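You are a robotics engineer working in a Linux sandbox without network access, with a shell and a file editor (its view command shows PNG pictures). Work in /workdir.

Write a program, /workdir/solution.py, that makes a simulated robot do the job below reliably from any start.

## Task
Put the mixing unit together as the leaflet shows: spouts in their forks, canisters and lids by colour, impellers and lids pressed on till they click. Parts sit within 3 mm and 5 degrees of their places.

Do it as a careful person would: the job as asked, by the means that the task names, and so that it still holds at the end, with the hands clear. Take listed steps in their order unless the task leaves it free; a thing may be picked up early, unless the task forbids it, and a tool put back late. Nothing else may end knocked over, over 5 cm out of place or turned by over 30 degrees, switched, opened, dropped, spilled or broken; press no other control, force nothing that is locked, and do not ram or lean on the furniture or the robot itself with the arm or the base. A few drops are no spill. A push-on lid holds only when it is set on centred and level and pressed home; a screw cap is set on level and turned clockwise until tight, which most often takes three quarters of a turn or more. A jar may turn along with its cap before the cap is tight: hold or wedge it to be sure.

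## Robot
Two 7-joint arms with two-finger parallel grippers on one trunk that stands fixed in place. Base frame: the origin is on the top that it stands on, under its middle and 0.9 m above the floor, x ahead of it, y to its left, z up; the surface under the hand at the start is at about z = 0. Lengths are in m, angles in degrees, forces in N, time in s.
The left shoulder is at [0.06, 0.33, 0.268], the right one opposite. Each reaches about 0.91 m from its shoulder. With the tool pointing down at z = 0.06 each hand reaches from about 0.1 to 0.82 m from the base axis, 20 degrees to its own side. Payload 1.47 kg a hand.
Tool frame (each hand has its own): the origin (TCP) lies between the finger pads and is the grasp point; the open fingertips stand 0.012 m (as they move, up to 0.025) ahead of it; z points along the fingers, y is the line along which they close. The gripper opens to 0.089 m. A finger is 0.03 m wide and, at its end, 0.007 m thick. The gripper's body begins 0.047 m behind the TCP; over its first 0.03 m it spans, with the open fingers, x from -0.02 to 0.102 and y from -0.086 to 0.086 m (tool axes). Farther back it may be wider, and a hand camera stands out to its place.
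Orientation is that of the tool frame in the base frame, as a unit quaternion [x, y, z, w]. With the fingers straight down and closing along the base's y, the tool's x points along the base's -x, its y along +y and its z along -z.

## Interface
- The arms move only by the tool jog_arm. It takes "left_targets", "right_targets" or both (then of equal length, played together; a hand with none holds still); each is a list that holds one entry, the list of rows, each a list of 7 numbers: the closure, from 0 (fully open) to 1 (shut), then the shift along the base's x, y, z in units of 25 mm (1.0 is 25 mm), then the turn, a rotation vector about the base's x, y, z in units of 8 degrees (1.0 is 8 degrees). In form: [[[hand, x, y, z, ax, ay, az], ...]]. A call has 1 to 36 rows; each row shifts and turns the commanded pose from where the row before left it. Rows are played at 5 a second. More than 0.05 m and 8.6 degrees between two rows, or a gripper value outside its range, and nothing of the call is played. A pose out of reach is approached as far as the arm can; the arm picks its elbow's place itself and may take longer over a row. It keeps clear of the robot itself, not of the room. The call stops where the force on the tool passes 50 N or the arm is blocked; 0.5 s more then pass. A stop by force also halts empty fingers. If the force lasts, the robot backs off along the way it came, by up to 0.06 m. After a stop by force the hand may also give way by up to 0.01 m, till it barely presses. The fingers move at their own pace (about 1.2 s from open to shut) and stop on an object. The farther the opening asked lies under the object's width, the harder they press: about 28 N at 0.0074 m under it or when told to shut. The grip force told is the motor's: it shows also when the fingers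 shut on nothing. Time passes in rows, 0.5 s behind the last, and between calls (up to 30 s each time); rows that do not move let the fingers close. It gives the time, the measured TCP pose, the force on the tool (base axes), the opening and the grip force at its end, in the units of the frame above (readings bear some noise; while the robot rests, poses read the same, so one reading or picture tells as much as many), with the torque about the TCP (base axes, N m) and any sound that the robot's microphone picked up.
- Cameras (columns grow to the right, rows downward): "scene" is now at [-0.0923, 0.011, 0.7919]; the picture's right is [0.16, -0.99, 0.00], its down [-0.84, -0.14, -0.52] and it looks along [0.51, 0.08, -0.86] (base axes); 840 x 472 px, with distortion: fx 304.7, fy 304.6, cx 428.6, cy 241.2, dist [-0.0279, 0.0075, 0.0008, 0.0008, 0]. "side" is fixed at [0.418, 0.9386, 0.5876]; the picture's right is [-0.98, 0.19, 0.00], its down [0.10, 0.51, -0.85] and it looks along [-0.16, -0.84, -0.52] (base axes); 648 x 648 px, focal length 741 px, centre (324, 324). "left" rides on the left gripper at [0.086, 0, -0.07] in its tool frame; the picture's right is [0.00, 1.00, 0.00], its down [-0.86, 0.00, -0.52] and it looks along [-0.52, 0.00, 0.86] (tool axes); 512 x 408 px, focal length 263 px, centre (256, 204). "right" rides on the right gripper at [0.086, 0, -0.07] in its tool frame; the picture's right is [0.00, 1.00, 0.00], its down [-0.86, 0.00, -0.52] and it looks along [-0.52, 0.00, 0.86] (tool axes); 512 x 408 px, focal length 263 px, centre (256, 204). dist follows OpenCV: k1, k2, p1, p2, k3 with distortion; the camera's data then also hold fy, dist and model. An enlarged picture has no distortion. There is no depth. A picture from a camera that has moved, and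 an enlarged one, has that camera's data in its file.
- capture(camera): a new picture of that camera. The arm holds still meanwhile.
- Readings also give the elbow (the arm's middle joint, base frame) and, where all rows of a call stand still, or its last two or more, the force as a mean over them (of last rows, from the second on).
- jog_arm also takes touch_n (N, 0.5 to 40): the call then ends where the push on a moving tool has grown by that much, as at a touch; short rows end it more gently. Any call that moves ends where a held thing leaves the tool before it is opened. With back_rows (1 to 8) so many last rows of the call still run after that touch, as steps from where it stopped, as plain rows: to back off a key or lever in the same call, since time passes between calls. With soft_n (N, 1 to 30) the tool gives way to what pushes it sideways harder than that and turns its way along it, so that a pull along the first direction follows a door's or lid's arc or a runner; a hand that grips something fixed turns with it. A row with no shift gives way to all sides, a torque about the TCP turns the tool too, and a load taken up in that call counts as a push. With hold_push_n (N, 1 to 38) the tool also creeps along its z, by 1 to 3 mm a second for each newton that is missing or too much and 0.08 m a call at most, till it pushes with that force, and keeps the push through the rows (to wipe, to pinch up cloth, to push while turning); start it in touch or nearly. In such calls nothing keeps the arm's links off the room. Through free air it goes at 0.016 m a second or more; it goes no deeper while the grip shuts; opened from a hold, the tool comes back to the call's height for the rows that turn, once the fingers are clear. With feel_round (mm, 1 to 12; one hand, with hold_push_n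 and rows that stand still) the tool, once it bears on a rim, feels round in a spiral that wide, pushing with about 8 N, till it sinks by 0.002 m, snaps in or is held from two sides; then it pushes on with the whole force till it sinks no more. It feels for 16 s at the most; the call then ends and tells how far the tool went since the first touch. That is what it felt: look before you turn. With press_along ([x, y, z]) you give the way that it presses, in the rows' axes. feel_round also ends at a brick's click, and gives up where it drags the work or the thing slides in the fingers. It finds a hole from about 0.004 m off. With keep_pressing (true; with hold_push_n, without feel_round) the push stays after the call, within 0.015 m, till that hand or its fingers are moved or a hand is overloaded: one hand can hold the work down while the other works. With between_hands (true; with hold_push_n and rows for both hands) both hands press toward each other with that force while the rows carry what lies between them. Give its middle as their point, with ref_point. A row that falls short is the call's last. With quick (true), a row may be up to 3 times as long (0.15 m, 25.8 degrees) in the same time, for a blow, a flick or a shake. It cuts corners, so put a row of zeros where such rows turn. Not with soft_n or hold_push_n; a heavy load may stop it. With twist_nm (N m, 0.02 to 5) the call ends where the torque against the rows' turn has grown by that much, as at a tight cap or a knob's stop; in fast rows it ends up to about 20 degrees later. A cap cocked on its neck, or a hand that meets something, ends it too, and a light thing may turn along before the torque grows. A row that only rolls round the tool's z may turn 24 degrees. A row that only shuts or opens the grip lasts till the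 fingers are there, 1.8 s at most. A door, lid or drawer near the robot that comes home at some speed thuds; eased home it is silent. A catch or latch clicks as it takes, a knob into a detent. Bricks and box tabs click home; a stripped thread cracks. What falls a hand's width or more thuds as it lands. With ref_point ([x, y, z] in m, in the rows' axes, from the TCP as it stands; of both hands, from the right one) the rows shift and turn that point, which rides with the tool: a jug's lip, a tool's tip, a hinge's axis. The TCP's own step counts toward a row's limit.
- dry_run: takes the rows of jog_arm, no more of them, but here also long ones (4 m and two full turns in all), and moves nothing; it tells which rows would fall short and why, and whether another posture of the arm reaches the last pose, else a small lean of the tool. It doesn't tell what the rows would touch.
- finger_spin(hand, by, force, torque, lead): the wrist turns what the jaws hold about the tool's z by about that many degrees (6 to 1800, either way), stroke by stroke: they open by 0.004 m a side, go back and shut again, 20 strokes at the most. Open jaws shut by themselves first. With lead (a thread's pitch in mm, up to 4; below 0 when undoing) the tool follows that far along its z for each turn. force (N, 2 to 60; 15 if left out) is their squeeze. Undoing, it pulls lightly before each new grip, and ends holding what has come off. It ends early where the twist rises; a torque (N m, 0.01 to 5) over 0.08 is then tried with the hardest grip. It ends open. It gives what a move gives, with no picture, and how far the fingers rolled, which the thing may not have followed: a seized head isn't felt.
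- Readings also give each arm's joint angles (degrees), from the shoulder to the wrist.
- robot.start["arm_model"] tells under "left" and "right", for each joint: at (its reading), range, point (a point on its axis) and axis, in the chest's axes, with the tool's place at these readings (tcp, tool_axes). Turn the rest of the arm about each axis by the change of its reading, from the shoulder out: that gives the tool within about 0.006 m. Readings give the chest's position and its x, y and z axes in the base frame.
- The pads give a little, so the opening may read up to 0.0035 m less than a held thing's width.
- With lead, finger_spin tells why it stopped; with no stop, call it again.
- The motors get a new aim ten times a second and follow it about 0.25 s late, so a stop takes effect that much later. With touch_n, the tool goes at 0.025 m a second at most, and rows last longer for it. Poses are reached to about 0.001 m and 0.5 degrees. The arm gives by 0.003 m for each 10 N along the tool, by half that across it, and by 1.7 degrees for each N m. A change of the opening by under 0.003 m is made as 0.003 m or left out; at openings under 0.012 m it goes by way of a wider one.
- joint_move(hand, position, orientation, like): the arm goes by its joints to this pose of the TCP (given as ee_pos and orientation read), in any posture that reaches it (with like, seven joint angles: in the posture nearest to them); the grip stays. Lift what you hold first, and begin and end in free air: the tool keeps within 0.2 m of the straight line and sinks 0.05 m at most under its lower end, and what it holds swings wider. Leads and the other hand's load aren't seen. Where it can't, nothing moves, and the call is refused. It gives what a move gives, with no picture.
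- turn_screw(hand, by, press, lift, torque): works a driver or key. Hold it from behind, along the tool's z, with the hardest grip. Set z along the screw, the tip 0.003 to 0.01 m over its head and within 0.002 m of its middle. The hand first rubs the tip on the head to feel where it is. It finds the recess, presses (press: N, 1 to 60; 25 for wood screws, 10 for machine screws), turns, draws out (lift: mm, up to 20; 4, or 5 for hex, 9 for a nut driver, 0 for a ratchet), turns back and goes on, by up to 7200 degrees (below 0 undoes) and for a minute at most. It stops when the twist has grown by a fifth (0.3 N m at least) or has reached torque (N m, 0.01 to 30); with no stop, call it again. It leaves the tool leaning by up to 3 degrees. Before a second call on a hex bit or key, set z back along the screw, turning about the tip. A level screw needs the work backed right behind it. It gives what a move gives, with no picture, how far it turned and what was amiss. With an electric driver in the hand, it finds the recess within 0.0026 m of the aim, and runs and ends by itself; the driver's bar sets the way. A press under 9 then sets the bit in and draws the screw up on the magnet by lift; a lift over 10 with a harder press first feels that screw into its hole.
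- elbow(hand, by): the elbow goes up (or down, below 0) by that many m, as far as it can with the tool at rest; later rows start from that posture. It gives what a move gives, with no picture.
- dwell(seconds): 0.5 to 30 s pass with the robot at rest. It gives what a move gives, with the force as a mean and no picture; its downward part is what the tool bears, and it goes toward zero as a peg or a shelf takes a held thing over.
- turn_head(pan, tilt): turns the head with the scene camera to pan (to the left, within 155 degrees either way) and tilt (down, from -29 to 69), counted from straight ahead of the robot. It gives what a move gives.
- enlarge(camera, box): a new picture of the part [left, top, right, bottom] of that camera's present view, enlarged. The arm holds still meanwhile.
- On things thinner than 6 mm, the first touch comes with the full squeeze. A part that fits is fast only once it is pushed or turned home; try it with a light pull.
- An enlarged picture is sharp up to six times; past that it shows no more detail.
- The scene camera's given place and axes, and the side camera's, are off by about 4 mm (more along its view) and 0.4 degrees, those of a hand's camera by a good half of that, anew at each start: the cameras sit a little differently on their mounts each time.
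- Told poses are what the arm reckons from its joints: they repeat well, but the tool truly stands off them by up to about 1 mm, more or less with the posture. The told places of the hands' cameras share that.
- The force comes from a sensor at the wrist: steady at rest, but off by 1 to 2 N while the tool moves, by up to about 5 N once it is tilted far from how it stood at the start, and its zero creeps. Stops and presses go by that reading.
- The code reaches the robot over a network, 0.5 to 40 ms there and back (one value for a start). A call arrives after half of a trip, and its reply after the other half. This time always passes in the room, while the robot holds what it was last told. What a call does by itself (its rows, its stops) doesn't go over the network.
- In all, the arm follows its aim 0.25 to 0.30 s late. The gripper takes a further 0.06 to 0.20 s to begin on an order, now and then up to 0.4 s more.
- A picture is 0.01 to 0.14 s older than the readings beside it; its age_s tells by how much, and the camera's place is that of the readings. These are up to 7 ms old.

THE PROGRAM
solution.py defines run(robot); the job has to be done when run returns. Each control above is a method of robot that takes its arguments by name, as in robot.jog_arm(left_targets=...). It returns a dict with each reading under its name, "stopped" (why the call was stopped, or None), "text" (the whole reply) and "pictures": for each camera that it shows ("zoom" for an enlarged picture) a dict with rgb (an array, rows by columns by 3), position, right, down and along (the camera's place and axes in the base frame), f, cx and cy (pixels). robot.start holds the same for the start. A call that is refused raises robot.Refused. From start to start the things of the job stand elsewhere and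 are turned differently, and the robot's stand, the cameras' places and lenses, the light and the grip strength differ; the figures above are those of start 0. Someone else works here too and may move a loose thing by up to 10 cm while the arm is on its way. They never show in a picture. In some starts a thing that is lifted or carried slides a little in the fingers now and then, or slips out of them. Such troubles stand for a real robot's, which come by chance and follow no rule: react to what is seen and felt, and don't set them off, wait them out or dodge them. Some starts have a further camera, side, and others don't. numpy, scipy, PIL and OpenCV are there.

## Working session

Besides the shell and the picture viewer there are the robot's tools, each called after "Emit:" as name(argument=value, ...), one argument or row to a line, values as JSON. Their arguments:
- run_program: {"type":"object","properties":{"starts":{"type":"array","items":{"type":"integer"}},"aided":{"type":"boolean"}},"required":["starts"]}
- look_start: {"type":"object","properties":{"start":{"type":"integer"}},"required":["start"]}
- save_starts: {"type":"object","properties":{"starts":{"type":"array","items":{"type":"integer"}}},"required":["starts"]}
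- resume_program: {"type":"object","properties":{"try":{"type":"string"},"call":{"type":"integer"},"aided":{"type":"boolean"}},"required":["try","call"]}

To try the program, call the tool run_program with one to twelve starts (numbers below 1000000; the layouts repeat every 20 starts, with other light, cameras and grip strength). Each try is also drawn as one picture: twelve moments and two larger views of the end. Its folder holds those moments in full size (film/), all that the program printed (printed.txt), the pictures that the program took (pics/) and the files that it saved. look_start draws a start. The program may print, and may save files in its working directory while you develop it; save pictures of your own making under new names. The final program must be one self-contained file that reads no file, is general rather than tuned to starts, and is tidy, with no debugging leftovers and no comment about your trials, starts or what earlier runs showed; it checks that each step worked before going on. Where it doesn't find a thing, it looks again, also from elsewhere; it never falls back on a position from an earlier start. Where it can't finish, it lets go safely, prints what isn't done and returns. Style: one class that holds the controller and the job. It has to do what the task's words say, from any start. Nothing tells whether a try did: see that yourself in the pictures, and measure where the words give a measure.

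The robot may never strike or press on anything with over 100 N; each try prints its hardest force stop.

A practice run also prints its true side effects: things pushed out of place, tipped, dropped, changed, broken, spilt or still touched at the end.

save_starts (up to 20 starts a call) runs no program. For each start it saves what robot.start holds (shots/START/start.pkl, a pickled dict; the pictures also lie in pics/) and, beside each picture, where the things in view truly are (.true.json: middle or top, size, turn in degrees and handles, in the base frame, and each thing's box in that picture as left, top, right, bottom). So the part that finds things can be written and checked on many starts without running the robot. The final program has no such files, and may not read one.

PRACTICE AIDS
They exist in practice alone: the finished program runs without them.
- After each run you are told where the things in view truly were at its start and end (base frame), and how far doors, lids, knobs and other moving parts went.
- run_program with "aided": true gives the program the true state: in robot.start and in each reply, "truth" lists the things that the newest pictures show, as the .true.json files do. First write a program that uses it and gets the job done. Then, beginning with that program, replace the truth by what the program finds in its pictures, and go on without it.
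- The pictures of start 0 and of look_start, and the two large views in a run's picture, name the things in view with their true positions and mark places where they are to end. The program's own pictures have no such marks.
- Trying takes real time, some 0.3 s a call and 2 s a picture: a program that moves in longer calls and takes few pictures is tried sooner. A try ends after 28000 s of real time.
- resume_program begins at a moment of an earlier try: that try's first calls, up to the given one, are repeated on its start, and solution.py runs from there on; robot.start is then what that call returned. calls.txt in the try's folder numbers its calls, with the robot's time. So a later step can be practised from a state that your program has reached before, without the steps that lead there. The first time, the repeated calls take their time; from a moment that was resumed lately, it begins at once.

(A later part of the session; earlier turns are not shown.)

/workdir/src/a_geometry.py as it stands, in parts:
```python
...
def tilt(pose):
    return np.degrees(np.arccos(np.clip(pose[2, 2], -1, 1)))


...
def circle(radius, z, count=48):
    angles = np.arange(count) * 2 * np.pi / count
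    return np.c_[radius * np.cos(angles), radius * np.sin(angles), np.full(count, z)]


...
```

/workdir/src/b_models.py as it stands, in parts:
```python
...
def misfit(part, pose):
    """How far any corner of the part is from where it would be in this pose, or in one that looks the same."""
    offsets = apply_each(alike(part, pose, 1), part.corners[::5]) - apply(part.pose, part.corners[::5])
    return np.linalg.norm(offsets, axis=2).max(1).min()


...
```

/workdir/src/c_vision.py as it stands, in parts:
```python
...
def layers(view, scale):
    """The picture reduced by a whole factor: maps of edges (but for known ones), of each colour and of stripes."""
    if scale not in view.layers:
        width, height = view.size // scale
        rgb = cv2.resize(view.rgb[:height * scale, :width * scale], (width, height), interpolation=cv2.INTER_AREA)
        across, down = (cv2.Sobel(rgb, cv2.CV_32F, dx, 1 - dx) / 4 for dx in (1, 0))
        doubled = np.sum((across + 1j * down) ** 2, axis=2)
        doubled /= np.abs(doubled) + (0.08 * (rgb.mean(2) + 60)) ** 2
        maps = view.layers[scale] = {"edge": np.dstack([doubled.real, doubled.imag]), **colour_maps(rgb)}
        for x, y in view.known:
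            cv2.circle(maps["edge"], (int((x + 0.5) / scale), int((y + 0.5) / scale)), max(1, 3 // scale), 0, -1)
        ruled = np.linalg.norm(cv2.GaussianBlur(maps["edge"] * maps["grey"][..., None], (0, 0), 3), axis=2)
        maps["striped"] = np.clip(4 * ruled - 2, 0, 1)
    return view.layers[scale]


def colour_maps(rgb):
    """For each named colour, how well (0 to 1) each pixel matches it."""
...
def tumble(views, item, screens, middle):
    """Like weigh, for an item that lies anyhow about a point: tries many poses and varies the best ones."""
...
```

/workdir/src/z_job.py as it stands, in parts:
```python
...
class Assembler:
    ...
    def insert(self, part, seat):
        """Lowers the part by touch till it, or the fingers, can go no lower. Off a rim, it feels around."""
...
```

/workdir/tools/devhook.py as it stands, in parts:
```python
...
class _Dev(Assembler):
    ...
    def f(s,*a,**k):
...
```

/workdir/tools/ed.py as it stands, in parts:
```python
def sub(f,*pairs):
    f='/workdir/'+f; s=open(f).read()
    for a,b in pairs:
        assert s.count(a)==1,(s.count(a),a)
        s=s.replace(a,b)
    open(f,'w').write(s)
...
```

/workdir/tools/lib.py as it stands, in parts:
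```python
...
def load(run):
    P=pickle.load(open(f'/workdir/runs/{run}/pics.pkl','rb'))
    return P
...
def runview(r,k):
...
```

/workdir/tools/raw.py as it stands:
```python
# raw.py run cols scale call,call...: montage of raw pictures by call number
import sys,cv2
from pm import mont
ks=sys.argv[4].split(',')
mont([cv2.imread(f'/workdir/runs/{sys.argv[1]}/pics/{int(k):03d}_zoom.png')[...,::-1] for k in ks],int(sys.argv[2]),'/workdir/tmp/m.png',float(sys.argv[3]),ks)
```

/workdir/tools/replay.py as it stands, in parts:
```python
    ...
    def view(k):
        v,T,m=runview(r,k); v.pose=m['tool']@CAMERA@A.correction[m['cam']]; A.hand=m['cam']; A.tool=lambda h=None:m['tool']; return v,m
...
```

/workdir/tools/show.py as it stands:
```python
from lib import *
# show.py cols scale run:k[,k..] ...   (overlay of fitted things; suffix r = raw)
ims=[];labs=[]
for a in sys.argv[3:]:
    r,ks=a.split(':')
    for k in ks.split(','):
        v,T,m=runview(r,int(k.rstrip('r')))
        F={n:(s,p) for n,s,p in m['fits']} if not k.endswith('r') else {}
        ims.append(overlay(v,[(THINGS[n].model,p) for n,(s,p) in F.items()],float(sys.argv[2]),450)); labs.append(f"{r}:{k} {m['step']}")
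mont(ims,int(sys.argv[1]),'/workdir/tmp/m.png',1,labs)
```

```bash
cd /workdir; cat tools/t39.py tools/lib.py tools/scratch.py tmp/lim.py tools/devhook.py tools/drop.py tools/build.sh; ls runs | tail -80
```

```text
exec(open('t34.py').read().split('for a in sys')[0]+'def rawview'+open('t34.py').read().split('def rawview')[1].split('S={}')[0])
import inspect
src=open('../src/c_vision.py').read()
for a in sys.argv[1:]:
    x,y=a.split('=>'); assert x in src,x; src=src.replace(x,y)
exec(src)
g=np.array([.95,1,1.06]); lid=copy.copy(THINGS['coffee lid']); true=np.array([.328,.156,.138])
for ks in ((32,33,34),(35,36,37),(19,20,21),(13,14,15),(16,17,18),(26,27,28),(29,30,31)):
    V=[rawview('040_start136',k,g) for k in ks]; scr=list(V[0][1].values()); V=[v[0] for v in V]
    ref=best(weigh(V,lid,shift(*true)@turn('x',-a)@shift(z=-.0075),scr) for a in (32,38,44))
    if V[0].f<300:
        C=clumps(V,lid,scr,np.array([.334,.11,.06])); d=np.linalg.norm(np.array(C)-true,axis=1); seed=C[d.argmin()]; print('  seeds',(d*1000).round())
    else: seed=true+(.01,-.008,.015)
    t=time.time(); r=tumble(V,lid,scr,seed)
    print(ks,'ref ev%.0f %.2f'%ref[:2],middle_of(lid,ref[2])*1000,round(tilt(ref[2])),'| got ev%.0f %.2f'%r[:2],middle_of(lid,r[2])*1000,round(tilt(r[2])),'%.0fs'%(time.time()-t),flush=True)
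import pickle,sys,glob,json,time,os
sys.path.insert(0,'/workdir/tools')
for _f in sorted(glob.glob('/workdir/src/[a-y]_*.py')): exec(compile(open(_f).read(),_f,'exec'))
from pm import mont
np.set_printoptions(suppress=True,precision=2,linewidth=160)
def toolpose(st,h):
    T=shift(*st[h+'_ee_pos']); T[:3,:3]=Rotation.from_quat(st[h+'_orientation']).as_matrix(); return T
def overlay(view,items,sc=1,count=600):
    im=cv2.resize(np.clip(view.rgb,0,255).astype(np.uint8),None,fx=sc,fy=sc,interpolation=cv2.INTER_CUBIC)
    for k,(m,T) in enumerate(items):
        p=outline(view,m,T,[SimpleNamespace(model=it[0],pose=it[1]) for j,it in enumerate(items) if j!=k],count).points
        for u in (project(view,p)+0.5)*sc-0.5: 
            x,y=int(round(u[0])),int(round(u[1])); im[y,x]=(255,0,255)
            if sc>1.2: im[y:y+2,x:x+2]=(255,0,255)
    return im
KIND={'mixer chassis':lambda:make_chassis(),'mixer drip pan':make_pan,'blue whipper chamber':make_chamber,'white mixer funnel':make_funnel,'black steam cover':make_cover,
 'green tea canister':lambda:make_canister('green'),'brown coffee canister':lambda:make_canister('brown'),'red impeller':make_impeller,'green canister lid':lambda:make_lid('green'),'brown canister lid':lambda:make_lid('brown')}
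_M={}
import copy
def true_items(truth):
    out=[]
    for t in truth:
        if t['name'] not in KIND: continue
        if t['name'] not in _M: _M[t['name']]=KIND[t['name']]()
        it=copy.copy(_M[t['name']]); it.name=t['name']
        back={'chamber':0.0205,'canister':0.0245}.get(it.kind,0)
        it.pose=shift(t['centre'][0],t['centre'][1],t['foot_top_z'][0])@turn('z',t['yaw']-90)@shift(-back)
        out.append(it)
    return out
def load(run):
    P=pickle.load(open(f'/workdir/runs/{run}/pics.pkl','rb'))
    return P
def alltruth(P,upto=None):
    T={}
    for p in P[:upto]:
        for t in p.get('truth',[]): T[t['name'],tuple(t['centre'])]=t
    return list(T.values())
def hview(p,corr=np.eye(4)):
    v=make_view(p); v.pose=v.pose@corr
    if p['cam'] in HANDS: v.screens=[SimpleNamespace(model=finger_screen(p['st'][p['cam']+'_finger_gap']),pose=toolpose(p['st'],p['cam']))]
    return v
_C=make_chassis(); THINGS={t.name:t for t in [make_robot_base(),_C,make_leaflet(),*make_parts(_C)]}
def rundir(r): return sorted(glob.glob(f'/workdir/runs/*_start{r}'))[-1] if str(r).isdigit() else f'/workdir/runs/{r}'
def runview(r,k):
    d=rundir(r); m=pickle.load(open(d+'/pics.pkl','rb'))[k]
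    rgb=cv2.imread(sorted(glob.glob(d+'/pics/*_zoom.png'))[k])[...,::-1].astype(np.float32)
    g=m.get('gains',np.ones(3)); rgb=np.minimum(rgb*g**(1-(rgb/255)**8),255).astype(np.float32)
    v=SimpleNamespace(rgb=cv2.GaussianBlur(rgb,(0,0),0.7),pose=m['pose'],f=m['f'],centre=m['centre'],size=np.array(rgb.shape[1::-1]),layers={},screens=[],known=[],dim=m.get('dim',0))
    if m['cam'] in HANDS: v.screens=[SimpleNamespace(model=finger_screen(m['gap']),pose=m['tool'])]
    T={}
    for n,p in m['things'].items(): T[n]=copy.copy(THINGS[n]); T[n].pose=p
    return v,T,m
def tw(T): t=to_twist(T); return np.r_[t[:3]*1000,np.degrees(t[3:])]
def layout(i):
    T={}
    for f in glob.glob(f'/workdir/shots/{i}/pics/*.true.json'):
        for t in json.load(open(f))['things']: T[(t['name'],tuple(t['centre']))]=t
    return true_items(T.values())

# ---- DEV: resume with all but the coffee lid mounted (state from scratch)
def _resume(s):
    s.overview.__func__
    s.chassis.pose=shift(*_CH[:2])@turn('z',_CH[2])
    for p in s.parts[:-1]: p.pose=p.below.pose@p.seat; p.mounted=True
    lid=s.parts[-1]; lid.upset=True; lid.place=apply(lid.below.pose,(0,0,.1))
    s.persist(s.overview)
    for h in HANDS: s.persist(lambda:s.calibrate(h))
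    try: s.persist(lambda:s.mount(lid),lid,6)
    except RuntimeError: print('gave up')
    s.withdraw()
_Dev.run=_resume

class _Stop(Exception): pass
_hunt0=_Dev.hunt; _un=_Dev.use_nearest; _cnt=[0]
def _hunt(s,part):
    _cnt[0]=1
    try: return _hunt0(s,part)
    finally: _cnt[0]=0
def _use_nearest(s,place):
    if _cnt[0]:
        _cnt[0]+=1
        if _cnt[0]>4: raise _Stop()
    return _un(s,place)
_Dev.hunt=_hunt; _Dev.use_nearest=_use_nearest


# ---- DEV HOOKS
import pickle, time, traceback
_LOG=open('log.txt','w'); _PICS=[]; _A=[None]
def _log(*a): print(*a,file=_LOG,flush=True)
def _f(T): 
    t=to_twist(T); return '['+' '.join(f'{v:.1f}' for v in np.r_[t[:3]*1000,np.degrees(t[3:])])+']'
def _p(T): return f'({T[0,3]*1000:.1f},{T[1,3]*1000:.1f},{T[2,3]*1000:.1f} h{heading(T):.1f} t{min(tilt(T),180-tilt(T)):.1f})'
class _Robot:
    def __init__(s,r):
        s._r=r; s.start=dict(r.start); s.Refused=r.Refused; s.n=0
        if 'scene' not in s.start['pictures']: s.start['pictures']={c:r.capture(camera=c)['pictures'][c] for c in ('scene','left','right')}
    def __getattr__(s,name):
        def call(**k):
            s.n+=1
            try: r=getattr(s._r,name)(**k)
            except Exception as e: _log(f'  #{s.n}',name,'REFUSED',e); raise
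            A=_A[0]; h=A.hand; s.truth=r.get('truth')
            known=('ee_pos','orientation','wrist_','finger_','joint angles','elbow','chest','head pan','pictures','text','time','stopped','truth','joints allow','taken','mean force')
            ex={a:b for a,b in r.items() if not any(w in a for w in known)}
            o={a:(len(b[0]) if 'targets' in a else b) for a,b in k.items()}
            if 'time' in r and h: _log(f'  #{s.n} t{r["time"]}',name,*[f'{a}={b}' for a,b in o.items()],np.round(np.array(r[h+'_ee_pos'])*1000,1).tolist(),'F',r[h+'_wrist_force'],'g',r[h+'_finger_gap'],'J',np.round(r[h+'_joint angles']).astype(int).tolist(),(r['stopped'] or '').replace('the force on the tool changed by as much as was asked','TOUCH')[:150].split('; the commanded')[0],ex or '')
            elif name=='dry_run' and any('short' in a for a in ex): _log(f'  #{s.n} dry',str(ex)[:260])
            return r
        return call
_follow,_discover=follow,discover
_depth=[0]
def follow(view,item,*a):
    r=_follow(view,item,*a)
    _log(f'    reg {item.name} {r[0]:.2f} d',_f(inverse(item.pose)@r[1])); _PICS[view.k]['fits'].append((item.name,r[0],r[1]))
    return r
def discover(view,item,*a,**k):
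    _depth[0]+=1; t=time.process_time(); r=_discover(view,item,*a,**k); _depth[0]-=1
    if r[0]>0.25: _log(f'    disc {item.name} {r[0]:.2f}',_p(r[1]),f'{time.process_time()-t:.1f}s'); _PICS[view.k]['fits'].append((item.name,r[0],r[1]))
    return r
_tumble=tumble
def tumble(views,item,screens,middle):
    t=time.process_time(); r=_tumble(views,item,screens,middle)
    _log(f'    tumble {item.name} seed',(middle*1000).round().tolist(),f'ev {r[0]:.0f} {r[1]:.2f}',_p(r[2]),f'T{tilt(r[2]):.0f} {time.process_time()-t:.1f}s')
    for v in views: _PICS[v.k]['fits'].append((item.name,r[1],r[2]))
    return r
class _Dev(Assembler):
    def look(s,camera=None,*a,**k):
        v=super().look(camera,*a,**k); v.k=len(_PICS); cam=camera or s.hand
        _PICS.append(dict(n=s.robot.n,gains=s.gains[cam].copy(),cam=cam,pose=v.pose,f=v.f,centre=v.centre,tool=s.tool(),gap=s.gap(),things={i.name:i.pose for i in s.others()},fits=[],held=s.held.name if s.held else None,step=s._step,truth=s.robot.truth))
        _log(f'  #{s.robot.n} pic {v.k} {cam} f{v.f:.0f}'); return v
def _wrap(name):
    def f(s,*a,**k):
        lab=name+' '+' '.join(x.name for x in a if hasattr(x,'name')); _log(lab.upper() if name=='mount' else ' '+lab,s.hand); s._step=lab
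        try: r=getattr(Assembler,name)(s,*a,**k)
        except RuntimeError as e:
            if not hasattr(e,'logged'): _log(' !!',e); e.logged=1
            raise
        if name=='approach': _log('    pick',s.hand,_p(r),'polar',np.round(polar(s.hand,r),2))
        if name=='note_clutter' and s.clutter: _log('    clutter',len(s.clutter[0].solids)); _PICS[-1]['clutter']=s.clutter[0].solids
        if name=='take': _log('    lean',round(180-tilt(s.hold)))
        if name=='examine':
            for t in s.robot.truth or []:
                if a[0].kind in t['name'].split()[-1] and np.linalg.norm(np.array(t['centre'])-a[1])<0.06: _log('    TRUE',t['centre'],'yaw',t.get('yaw'),'tilt',t.get('tilt'),'mine',None if a[0].pose is None else middle_of(a[0],a[0].pose).round(4).tolist())
        if name=='calibrate': _log('    corr',_f(s.correction[s.hand]),'chassis',_p(s.chassis.pose),{c:g.round(2).tolist() for c,g in s.gains.items()})
        if name=='insert': _log('    height',round(s.height_over(a[1])*1000,2))
        return r
    setattr(_Dev,name,f)
for _n in 'stocktake overview calibrate scan approach take bring insert let_go mount press recover set_down hunt examine note_clutter shove'.split():
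    if hasattr(Assembler,_n): _wrap(_n)
def run(robot):
    t=time.time(); _A[0]=A=_Dev(_Robot(robot)); A._step=''
    try: A.run()
    except Exception: _log(traceback.format_exc()); print('CRASH')
    finally:
        pickle.dump(_PICS,open('pics.pkl','wb')); _log('END mounted',sum(p.mounted for p in A.parts),'sim',A.state['time'],'real',round(time.time()-t),'cpu',round(time.process_time()))

# ---- DEV: own drops (opens the fingers in mid carry)
_KINDS=None; _P=0.4
_bring=_Dev.bring
def _dropbring(s,part,seat):
    if not hasattr(s,'_rng'): s._rng=np.random.default_rng(int(abs(s.robot.start['pictures']['scene']['position'][0])*1e5)+_SALT); s._done=set()
    if part.name not in s._done:
        s._done.add(part.name)
        if s._rng.random()<_P and (_KINDS is None or part.kind in _KINDS):
            top=max(apply(i.pose,i.corners)[:,2].max() for i in s.others(part,s.base,s.leaflet))
            way=s.rows(s.route(s.over(seat,max(top+0.015-(part.below.pose@seat)[2,3],0.05))))[1]
            k=int(s._rng.integers(0,len(way)))
            s.move(way[:k+1]); s.held=None; s.opening[s.hand]=s.gap()+0.008
            s.move(way[k:k+3]); s.set_opening(0)
            _log(' DROP',part.name,_p(part.pose)); raise RuntimeError('DROPPED')
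    return _bring(s,part,seat)
_Dev.bring=_dropbring
_SALT=0
#!/bin/bash
# build.sh [final]: concatenates src into solution.py (with dev hooks unless 'final')
cd /workdir
if [ "$1" = final ]; then cat src/*.py > solution.py; else cat src/*.py tools/devhook.py $1 > solution.py; fi
python -c "
import solution
solution.make_parts(solution.make_chassis()); solution.make_robot_base(); print('built')"; rm -rf __pycache__
021_start50
021_start51
021_start53
021_start58
021_start59
022_start60
022_start61
022_start63
022_start64
022_start66
022_start67
022_start70
022_start72
022_start74
022_start75
022_start77
022_start79
023_start60
023_start61
023_start63
023_start66
023_start74
023_start79
024_start60
024_start63
024_start64
024_start66
024_start67
024_start70
024_start72
024_start79
025_start60
026_start60
027_start80
027_start81
027_start82
027_start85
027_start88
027_start89
027_start91
027_start93
027_start94
027_start96
027_start98
027_start99
031_start91
032_start99
033_start99
034_start99
035_start85
036_start100
036_start103
036_start104
036_start106
036_start107
036_start109
036_start110
036_start111
036_start112
036_start115
036_start117
036_start119
037_start120
037_start121
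037_start122
037_start123
037_start125
037_start128
037_start129
037_start133
037_start134
037_start136
037_start138
037_start139
038_start121
038_start123
038_start128
038_start136
039_start121
040_start136
```

```bash
cd /workdir; for d in runs/0{23,24,31,34,36,38}_*; do n=$(grep -c tumble $d/log.txt 2>/dev/null); [ "${n:-0}" -gt 0 ] && echo $d $n $(grep -c ' examine' $d/log.txt); done; grep -h -B6 -A3 "^ examine" runs/034_start99/log.txt | cut -c1-200 | head -60
```

```text
runs/023_start60 255 59
runs/023_start61 22 8
runs/023_start63 28 14
runs/023_start66 23 7
runs/023_start74 40 29
runs/023_start79 13 6
runs/024_start60 14 7
runs/024_start63 12 6
runs/024_start64 24 9
runs/024_start66 192 56
runs/024_start67 12 6
runs/024_start70 8 4
runs/024_start72 29 13
runs/024_start79 20 9
runs/031_start91 4 2
runs/034_start99 6 3
runs/036_start100 507 36
runs/036_start110 6 3
runs/036_start112 2 1
runs/038_start128 2 1
runs/038_start136 2 1
  #7 pic 1 right f269
  #9 t553.6 jog_arm right_targets=16 [522.3, -26.2, 272.0] F [0.1, 0.8, -0.4] g 0.0888 J [40, 15, -7, 90, 2, 75, -1]  
  #10 pic 2 right f269
  #12 t557.4 jog_arm right_targets=16 [484.6, -149.2, 272.9] F [0.1, 0.9, -0.3] g 0.0888 J [37, -3, -14, 113, -1, 70, 90]  
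  #13 pic 3 right f269
    tumble tea lid seed [455.0, -72.0, 30.0] ev 104 0.85 (450.1,-72.5,29.6 h89.6 t50.5) T130 7.3s
 examine tea lid right
  #15 t572.4 jog_arm right_targets=29 [415.7, -29.4, 194.2] F [0.1, 0.9, -0.6] g 0.0888 J [43, 1, -3, 121, 0, 58, -92]  
  #16 pic 4 right f880
  #18 t579.6 jog_arm right_targets=33 [449.0, -130.7, 193.9] F [-0.2, 1.0, -0.6] g 0.0888 J [36, -4, -9, 127, -1, 57, 125]  
--
  #41 pic 9 left f269
  #43 t639.9 jog_arm left_targets=16 [362.7, 298.0, 271.7] F [0.2, 0.0, 0.8] g 0.0888 J [8, -34, -1, 140, -1, 74, 0]  
  #44 pic 10 left f269
  #46 t643.7 jog_arm left_targets=16 [272.6, 390.9, 271.8] F [0.3, -0.1, 0.6] g 0.0888 J [-24, -54, 5, 151, 4, 83, 73]  
  #47 pic 11 left f269
    tumble tea lid seed [279.0, 307.0, 42.0] ev 82 0.74 (285.9,302.6,30.9 h59.7 t89.5) T89 7.3s
 examine tea lid left
  #49 t658.7 jog_arm left_targets=29 [265.1, 249.3, 198.4] F [0.2, 0.1, 0.8] g 0.0888 J [43, -56, -18, 162, -16, 73, -69]  
  #50 pic 12 left f748
  #52 t662.5 jog_arm left_targets=16 [337.7, 300.0, 198.1] F [0.2, -0.2, 0.7] g 0.0888 J [15, -38, -8, 155, -5, 63, 4]  
--
  #78 pic 18 right f269
  #80 t729.3 jog_arm right_targets=16 [375.8, -164.1, 271.1] F [0.3, 1.1, -0.2] g 0.0888 J [42, -24, -13, 132, -5, 71, 5]  
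  #81 pic 19 right f269
  #83 t733.1 jog_arm right_targets=16 [327.2, -283.7, 271.1] F [-0.1, 1.0, -0.2] g 0.0888 J [15, -42, -3, 145, -3, 77, 85]  
  #84 pic 20 right f269
    tumble tea lid seed [301.0, -203.0, 26.0] ev 98 0.90 (299.0,-206.1,2.9 h88.5 t1.9) T2 6.1s
 examine tea lid right
  #86 t746.6 jog_arm right_targets=29 [263.4, -159.1, 179.6] F [0.0, 0.5, -0.7] g 0.0888 J [72, -45, -30, 158, -23, 65, -67]  
  #87 pic 21 right f847
  #89 t750.4 jog_arm right_targets=16 [351.2, -179.2, 180.0] F [0.2, 0.6, -0.8] g 0.0888 J [50, -26, -21, 149, -11, 57, 9]  
```

```bash
cd /workdir/tools; cat > t40.py <<'E'
# regression of tumble: replays logged tumbles that scored well, and a sample of bad ones
from lib import *
import re
src=open('../src/c_vision.py').read()
runs=[]
for a in sys.argv[1:]:
    if '=>' in a:
        x,y=a.split('=>'); assert x in src,x; src=src.replace(x,y)
    else: runs.append(a)
exec(src)
LO,HI=float(os.environ.get('LO',0.6)),float(os.environ.get('HI',1))
N=int(os.environ.get('N',4))
for r in runs:
    P=load(r); pics=[]; cases=[]
    for line in open(f'../runs/{r}/log.txt'):
        m=re.match(r'\s+#\d+ pic (\d+)',line)
        if m: pics.append(int(m[1]))
        m=re.match(r'\s+tumble (.*) seed \[(.*)\] ev (\S+) (\S+) \((\S+),(\S+),(\S+) .* T(\d+)',line)
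        if m and LO<=float(m[4])<HI and float(m[3])>0:
            ks=[k for k in pics[-6:] if any(f[0]==m[1] and abs(f[1]-float(m[4]))<0.006 and abs(f[2][0,3]*1000-float(m[5]))<0.06 for f in P[k]['fits'])]
            if not ks: continue
            pose=[f[2] for f in P[ks[0]]['fits'] if f[0]==m[1] and abs(f[2][0,3]*1000-float(m[5]))<0.06][0]
            cases.append((m[1],np.array(eval(m[2]))/1000,float(m[3]),float(m[4]),pose,ks))
    for name,seed,ev,sc,pose,ks in cases[::max(1,len(cases)//N)][:N]:
        V=[runview(r,k) for k in ks]; scr=[t for n,t in V[-1][1].items() if n!=name]; V=[v[0] for v in V]
        it=copy.copy(THINGS[name]); t=time.time(); e,s,p=tumble(V,it,scr,seed); it.pose=p
        print(r,ks,name,f'f{V[0].f:.0f} old ev{ev:.0f} {sc:.2f} T{tilt(pose):.0f} | new ev{e:.0f} {s:.2f} T{tilt(p):.0f} misfit {misfit(it,pose)*1000:.0f} {time.time()-t:.0f}s','<<<<' if s<sc-0.06 else '',flush=True)
E
export OMP_NUM_THREADS=1
(python t40.py 024_start60 024_start63 024_start64 024_start66 024_start67 031_start91 > ../tmp/t40a.txt 2>&1 &) ; python t40.py 024_start70 024_start72 024_start79 034_start99 036_start110 036_start112 038_start128 038_start136 > ../tmp/t40b.txt 2>&1; sleep 20; cat ../tmp/t40a.txt ../tmp/t40b.txt
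```

```text
024_start60 [16, 17, 18] pan f269 old ev402 0.80 T3 | new ev406 0.81 T3 misfit 0 12s 
024_start60 [28, 29, 30] pan f514 old ev756 0.81 T0 | new ev756 0.81 T0 misfit 0 11s 
024_start60 [51, 52, 53] pan f269 old ev483 0.86 T4 | new ev19 0.41 T169 misfit 111 12s <<<<
024_start60 [63, 64, 65] pan f576 old ev896 0.78 T3 | new ev4 0.41 T167 misfit 69 11s <<<<
024_start63 [18, 19, 20] pan f269 old ev473 0.85 T8 | new ev475 0.85 T8 misfit 0 10s 
024_start63 [53, 54, 55] coffee chamber f269 old ev93 0.78 T0 | new ev94 0.79 T0 misfit 0 14s 
024_start63 [70, 71, 72] tea funnel f269 old ev107 0.86 T1 | new ev111 0.88 T1 misfit 0 7s 
024_start63 [111, 112, 113] coffee canister f269 old ev130 0.70 T1 | new ev132 0.70 T1 misfit 0 14s 
024_start64 [16, 17, 18] pan f269 old ev460 0.84 T1 | new ev449 0.83 T0 misfit 0 11s 
024_start64 [40, 41, 42] pan f559 old ev600 0.61 T0 | new ev606 0.61 T0 misfit 0 12s 
024_start64 [66, 67, 68] tea impeller f875 old ev92 0.69 T113 | new ev93 0.70 T113 misfit 0 5s 
024_start64 [110, 111, 112] tea funnel f873 old ev243 0.73 T38 | new ev256 0.75 T38 misfit 0 7s 
Traceback (most recent call last):
  File "/workdir/tools/t40.py", line 14, in <module>
    P=load(r); pics=[]; cases=[]
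  File "/workdir/tools/lib.py", line 31, in load
    P=pickle.load(open(f'/workdir/runs/{run}/pics.pkl','rb'))
                  ~~~~^^^^^^^^^^^^^^^^^^^^^^^^^^^^^^^^^^^^^^
FileNotFoundError: [Errno 2] No such file or directory: '/workdir/runs/024_start66/pics.pkl'
024_start70 [28, 29, 30] coffee impeller f269 old ev27 0.67 T110 | new ev27 0.67 T111 misfit 1 5s 
024_start70 [36, 37, 38] coffee impeller f269 old ev31 0.73 T112 | new ev31 0.73 T112 misfit 0 5s 
024_start70 [46, 47, 48] coffee impeller f269 old ev24 0.63 T110 | new ev24 0.63 T110 misfit 0 5s 
024_start70 [55, 56, 57] coffee impeller f269 old ev42 0.77 T0 | new ev42 0.78 T0 misfit 0 4s 
024_start72 [25, 26, 27] tea impeller f875 old ev2 0.63 T137 | new ev-43 0.11 T127 misfit 30 6s <<<<
024_start72 [36, 37, 38] tea impeller f880 old ev2 0.66 T136 | new ev-0 0.12 T169 misfit 38 5s <<<<
024_start72 [44, 45, 46] tea impeller f873 old ev2 0.73 T136 | new ev-0 0.09 T116 misfit 57 5s <<<<
024_start72 [55, 56, 57] tea impeller f873 old ev2 0.69 T136 | new ev-0 0.10 T168 misfit 39 5s <<<<
024_start79 [24, 25, 26] tea impeller f269 old ev48 0.85 T1 | new ev49 0.85 T1 misfit 0 6s 
024_start79 [69, 70, 71] coffee chamber f269 old ev51 0.81 T0 | new ev-0 0.21 T18 misfit 103 20s <<<<
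024_start79 [90, 91, 92] coffee chamber f269 old ev95 0.80 T0 | new ev95 0.80 T0 misfit 0 13s 
024_start79 [127, 128, 129] tea funnel f875 old ev229 0.69 T0 | new ev232 0.69 T0 misfit 0 6s 
034_start99 [1, 2, 3] tea lid f269 old ev104 0.85 T130 | new ev104 0.85 T130 misfit 0 8s 
034_start99 [1, 4, 5] tea lid f269 old ev218 0.74 T129 | new ev219 0.74 T129 misfit 0 9s 
034_start99 [9, 10, 11] tea lid f269 old ev82 0.74 T89 | new ev82 0.74 T89 misfit 0 8s 
034_start99 [12, 13, 14] tea lid f748 old ev200 0.69 T90 | new ev201 0.70 T90 misfit 0 8s 
036_start110 [24, 25, 26] pan f269 old ev543 0.81 T0 | new ev535 0.81 T0 misfit 0 12s 
036_start110 [24, 25, 26, 27, 28, 29] pan f269 old ev928 0.81 T0 | new ev1253 0.79 T0 misfit 1 20s 
036_start110 [89, 90, 91] tea canister f269 old ev161 0.85 T89 | new ev162 0.86 T89 misfit 0 9s 
036_start110 [92, 93, 94] tea canister f532 old ev225 0.64 T89 | new ev227 0.64 T89 misfit 0 10s 
036_start112 [17, 18, 19] pan f269 old ev448 0.83 T2 | new ev432 0.81 T1 misfit 0 8s 
036_start112 [20, 21, 22] pan f532 old ev609 0.62 T0 | new ev628 0.63 T0 misfit 0 8s 
038_start128 [58, 59, 60] coffee funnel f269 old ev83 0.78 T56 | new ev84 0.79 T56 misfit 0 5s 
038_start128 [61, 62, 63] coffee funnel f880 old ev217 0.70 T55 | new ev222 0.71 T55 misfit 0 5s 
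038_start136 [80, 81, 82] coffee canister f269 old ev125 0.69 T16 | new ev126 0.70 T16 misfit 0 9s 
038_start136 [83, 84, 85] coffee canister f503 old ev381 0.80 T15 | new ev381 0.80 T15 misfit 0 9s 
```

```bash
cd /workdir/tools; export OMP_NUM_THREADS=1
sed -i 's|    for name,seed,ev,sc,pose,ks in cases\[|    if os.environ.get("K"): cases=[c for c in cases if str(c[5][0]) in os.environ["K"].split(",")]\n    for name,seed,ev,sc,pose,ks in cases[|' t40.py
(K=51,63,69 python t40.py 024_start60 024_start79 'rests = [unexplained(view, screens) for view in views]=>rests = views' > ../tmp/t40a.txt 2>&1 &) ; K=51,63,69 python t40.py 024_start60 024_start79 'match *= np.clip(1.3 + room / (0.003 + grain), 0, 1)=>pass' > ../tmp/t40b.txt 2>&1; K=51,63,69 python t40.py 024_start60 024_start79 'grain, near) for=>grain, []) for'; cat ../tmp/t40a.txt ../tmp/t40b.txt; cd ..; python tools/show.py 3 0.9 024_start60:51,63,64 024_start79:69,70,71
```

```text
024_start60 [51, 52, 53] pan f269 old ev483 0.86 T4 | new ev-1 0.29 T171 misfit 125 10s <<<<
024_start60 [63, 64, 65] pan f576 old ev896 0.78 T3 | new ev903 0.78 T3 misfit 0 10s 
024_start60 [69, 70, 71] pan f269 old ev448 0.82 T4 | new ev177 0.52 T43 misfit 64 10s <<<<
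024_start79 [51, 52, 53] tea chamber f751 old ev264 0.88 T0 | new ev-0 0.12 T84 misfit 76 19s <<<<
024_start79 [69, 70, 71] coffee chamber f269 old ev51 0.81 T0 | new ev-6 0.23 T48 misfit 91 16s <<<<
024_start60 [51, 52, 53] pan f269 old ev483 0.86 T4 | new ev485 0.86 T4 misfit 0 11s 
024_start60 [63, 64, 65] pan f576 old ev896 0.78 T3 | new ev921 0.79 T3 misfit 0 11s 
024_start60 [69, 70, 71] pan f269 old ev448 0.82 T4 | new ev452 0.82 T4 misfit 0 11s 
024_start79 [51, 52, 53] tea chamber f751 old ev264 0.88 T0 | new ev-0 0.21 T90 misfit 89 21s <<<<
024_start79 [69, 70, 71] coffee chamber f269 old ev51 0.81 T0 | new ev3 0.33 T8 misfit 32 20s <<<<
024_start60 [51, 52, 53] pan f269 old ev483 0.86 T4 | new ev-0 0.20 T32 misfit 87 11s <<<<
024_start60 [63, 64, 65] pan f576 old ev896 0.78 T3 | new ev-0 0.25 T17 misfit 36 11s <<<<
024_start60 [69, 70, 71] pan f269 old ev448 0.82 T4 | new ev196 0.52 T19 misfit 44 11s <<<<
024_start79 [51, 52, 53] tea chamber f751 old ev264 0.88 T0 | new ev-0 0.09 T78 misfit 74 20s <<<<
024_start79 [69, 70, 71] coffee chamber f269 old ev51 0.81 T0 | new ev-0 0.21 T67 misfit 115 19s <<<<
```

View /workdir/tmp/m.png

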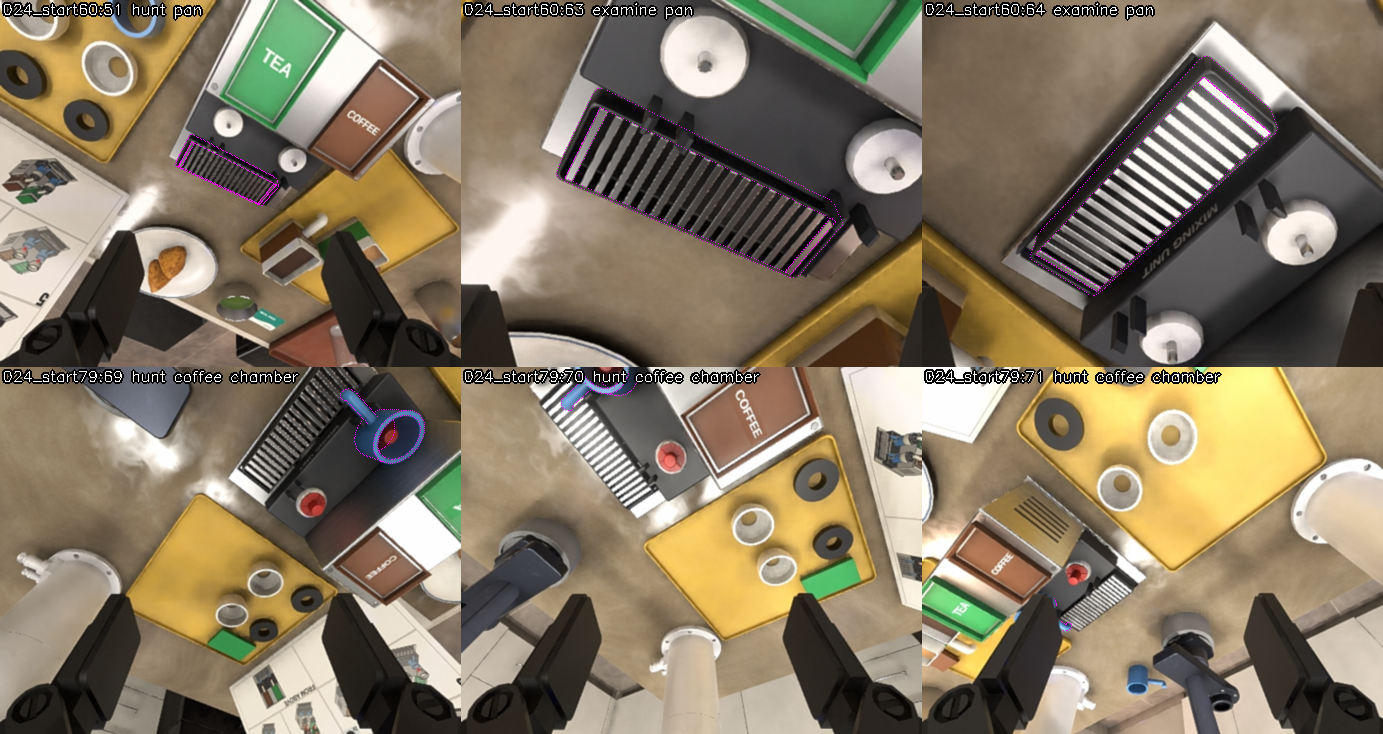

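```bash
cd /workdir; python - <<'E'
import sys; sys.path.insert(0,'tools')
from ed import *
sub('src/c_vision.py',('''        maps = view.layers[scale] = {"edge": np.dstack([doubled.real, doubled.imag]), **colour_maps(rgb)}
        for x, y in view.known:
            cv2.circle(maps["edge"], (int((x + 0.5) / scale), int((y + 0.5) / scale)), max(1, 3 // scale), 0, -1)
        ruled = np.linalg.norm(cv2.GaussianBlur(maps["edge"] * maps["grey"][..., None], (0, 0), 3), axis=2)
        maps["striped"] = np.clip(4 * ruled - 2, 0, 1)
''','''        maps = view.layers[scale] = {"edge": np.dstack([doubled.real, doubled.imag]), **colour_maps(rgb)}
        ruled = np.linalg.norm(cv2.GaussianBlur(maps["edge"] * maps["grey"][..., None], (0, 0), 3), axis=2)
        maps["striped"] = np.clip(4 * ruled - 2, 0, 1)
        fresh = np.ones_like(ruled)
        for x, y in view.known:
            cv2.circle(fresh, (int((x + 0.5) / scale), int((y + 0.5) / scale)), max(1, 3 // scale), 0.4, -1)
        maps["edge"] *= fresh[..., None]
'''))
E
cd tools; export OMP_NUM_THREADS=1
(for w in 0.0 0.3 0.5; do echo w $w; K=51,63,69 python t40.py 024_start60 "scale), 0.4, -1)=>scale), $w, -1)"; done > ../tmp/t40a.txt 2>&1 &); for w in 0.3 0.5; do echo w $w; python t39.py "scale), 0.4, -1)=>scale), $w, -1)" | grep -v seeds; done; cat ../tmp/t40a.txt
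```

```text
w 0.3
(32, 33, 34) ref ev66 0.50 [328.64 155.9  136.52] 42 | got ev66 0.50 [328.64 155.89 136.51] 42 16s
(35, 36, 37) ref ev20 0.38 [328.83 156.11 136.19] 41 | got ev-4 0.28 [328.85 147.93 142.9 ] 70 15s
(19, 20, 21) ref ev-1 0.30 [329.09 155.8  136.51] 41 | got ev-29 0.18 [328.65 150.45 140.15] 56 15s
(13, 14, 15) ref ev26 0.58 [329.32 155.26 137.34] 44 | got ev5 0.35 [328.58 137.61 146.45] 87 16s
(16, 17, 18) ref ev19 0.46 [328.76 155.44 136.15] 42 | got ev-24 0.16 [313.41 147.08 151.25] 123 21s
(26, 27, 28) ref ev32 0.60 [328.86 155.88 136.72] 42 | got ev-0 0.30 [338.22 137.62 143.5 ] 85 15s
(29, 30, 31) ref ev27 0.52 [328.71 155.24 136.38] 42 | got ev7 0.33 [338.83 104.75 182.68] 8 14s
w 0.5
(32, 33, 34) ref ev66 0.50 [328.64 155.9  136.52] 42 | got ev65 0.50 [328.64 155.89 136.51] 42 15s
(35, 36, 37) ref ev20 0.38 [328.83 156.11 136.19] 41 | got ev-5 0.28 [328.99 148.02 149.6 ] 70 15s
(19, 20, 21) ref ev-1 0.30 [329.09 155.8  136.51] 41 | got ev15 0.36 [329.02 155.51 136.44] 42 15s
(13, 14, 15) ref ev26 0.58 [329.32 155.26 137.34] 44 | got ev4 0.33 [329.19 138.47 144.71] 92 16s
(16, 17, 18) ref ev19 0.46 [328.76 155.44 136.15] 42 | got ev-0 0.20 [322.67 119.25 169.05] 38 20s
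(26, 27, 28) ref ev32 0.60 [328.86 155.88 136.72] 42 | got ev1 0.31 [334.52 137.84 141.88] 79 14s
(29, 30, 31) ref ev27 0.52 [328.71 155.24 136.38] 42 | got ev8 0.39 [335.4  109.13 177.87] 174 15s
w 0.0
024_start60 [51, 52, 53] pan f269 old ev483 0.86 T4 | new ev19 0.41 T169 misfit 111 12s <<<<
024_start60 [63, 64, 65] pan f576 old ev896 0.78 T3 | new ev4 0.41 T167 misfit 69 12s <<<<
024_start60 [69, 70, 71] pan f269 old ev448 0.82 T4 | new ev160 0.49 T28 misfit 48 11s <<<<
w 0.3
024_start60 [51, 52, 53] pan f269 old ev483 0.86 T4 | new ev163 0.49 T28 misfit 43 12s <<<<
024_start60 [63, 64, 65] pan f576 old ev896 0.78 T3 | new ev925 0.79 T3 misfit 0 11s 
024_start60 [69, 70, 71] pan f269 old ev448 0.82 T4 | new ev143 0.47 T24 misfit 46 12s <<<<
w 0.5
024_start60 [51, 52, 53] pan f269 old ev483 0.86 T4 | new ev483 0.85 T4 misfit 0 12s 
024_start60 [63, 64, 65] pan f576 old ev896 0.78 T3 | new ev900 0.78 T3 misfit 0 11s 
024_start60 [69, 70, 71] pan f269 old ev448 0.82 T4 | new ev460 0.83 T5 misfit 1 12s 
```

```bash
cd /workdir/tools; export OMP_NUM_THREADS=1
A='turn("z", random.uniform(0, 360)) @ slope=>turn("z", random.choice([random.uniform(0, 360), heading(near[0].pose)+90*random.integers(4)])) @ slope'
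(python t39.py "scale), 0.4, -1)=>scale), 0, -1)" "$A" > ../tmp/t40a.txt 2>&1 &);  python t39.py "scale), 0.4, -1)=>scale), 1, -1)" "$A" | grep -v seeds; sleep 5; echo; cat ../tmp/t40a.txt; cd ..;  python tools/raw.py 040_start136 3 0.9 26 27 28 32 33 34
```

```text
(32, 33, 34) ref ev66 0.50 [328.64 155.9  136.52] 42 | got ev67 0.50 [328.64 155.89 136.5 ] 42 14s
(35, 36, 37) ref ev20 0.38 [328.83 156.11 136.19] 41 | got ev-33 0.23 [334.16 105.12 183.49] 29 15s
(19, 20, 21) ref ev-1 0.30 [329.09 155.8  136.51] 41 | got ev-29 0.18 [329.58 140.16 150.39] 72 15s
(13, 14, 15) ref ev26 0.58 [329.32 155.26 137.34] 44 | got ev8 0.36 [326.47 139.6  146.57] 92 16s
(16, 17, 18) ref ev19 0.46 [328.76 155.44 136.15] 42 | got ev-22 0.17 [332.69 164.66 173.2 ] 45 21s
(26, 27, 28) ref ev32 0.60 [328.86 155.88 136.72] 42 | got ev-1 0.29 [335.15 138.92 143.9 ] 84 15s
(29, 30, 31) ref ev27 0.52 [328.71 155.24 136.38] 42 | got ev11 0.37 [335.65 109.9  179.32] 178 15s

(32, 33, 34) ref ev66 0.50 [328.64 155.9  136.52] 42 | got ev67 0.50 [328.63 155.89 136.5 ] 42 15s
(35, 36, 37) ref ev20 0.38 [328.83 156.11 136.19] 41 | got ev-0 0.25 [356.46 112.64 168.28] 3 16s
(19, 20, 21) ref ev-1 0.30 [329.09 155.8  136.51] 41 | got ev2 0.31 [329.04 145.93 145.38] 44 15s
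  seeds [ 73.  14.  45.  83. 103.  56. 129.  90. 107. 122.]
(13, 14, 15) ref ev26 0.58 [329.32 155.26 137.34] 44 | got ev26 0.58 [329.33 155.25 137.34] 44 16s
  seeds [ 76. 102. 136.  48. 113.  84. 104. 116. 103.  63.]
(16, 17, 18) ref ev19 0.46 [328.76 155.44 136.15] 42 | got ev-34 0.16 [283.16 105.86 180.42] 15 22s
  seeds [ 79. 103.  43.  16. 129. 117.  87. 108.  60. 104.]
(26, 27, 28) ref ev32 0.60 [328.86 155.88 136.72] 42 | got ev-12 0.21 [354.72 122.73 176.01] 42 15s
  seeds [ 76. 115.  99.  34. 124.  36. 128.  49.  87. 114.]
(29, 30, 31) ref ev27 0.52 [328.71 155.24 136.38] 42 | got ev-0 0.22 [343.92 121.18 165.  ] 40 16s[ WARN:0@0.007] global loadsave.cpp:275 findDecoder imread_('/workdir/runs/040_start136/pics/026_zoom.png'): can't open/read file: check file path/integrity
Traceback (most recent call last):
  File "/workdir/tools/raw.py", line 5, in <module>
    mont([cv2.imread(f'/workdir/runs/{sys.argv[1]}/pics/{int(k):03d}_zoom.png')[...,::-1] for k in ks],int(sys.argv[2]),'/workdir/tmp/m.png',float(sys.argv[3]),ks)
          ~~~~~~~~~~~~~~~~~~~~~~~~~~~~~~~~~~~~~~~~~~~~~~~~~~~~~~~~~~~~~~~~~~~~~^^^^^^^^^^
TypeError: 'NoneType' object is not subscriptable
```

View /workdir/tmp/m.png

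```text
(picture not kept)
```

```bash
cd /workdir; python tools/show.py 3 0.9 040_start136:26,27,28,32,33,34
```

```text
(no output)
```

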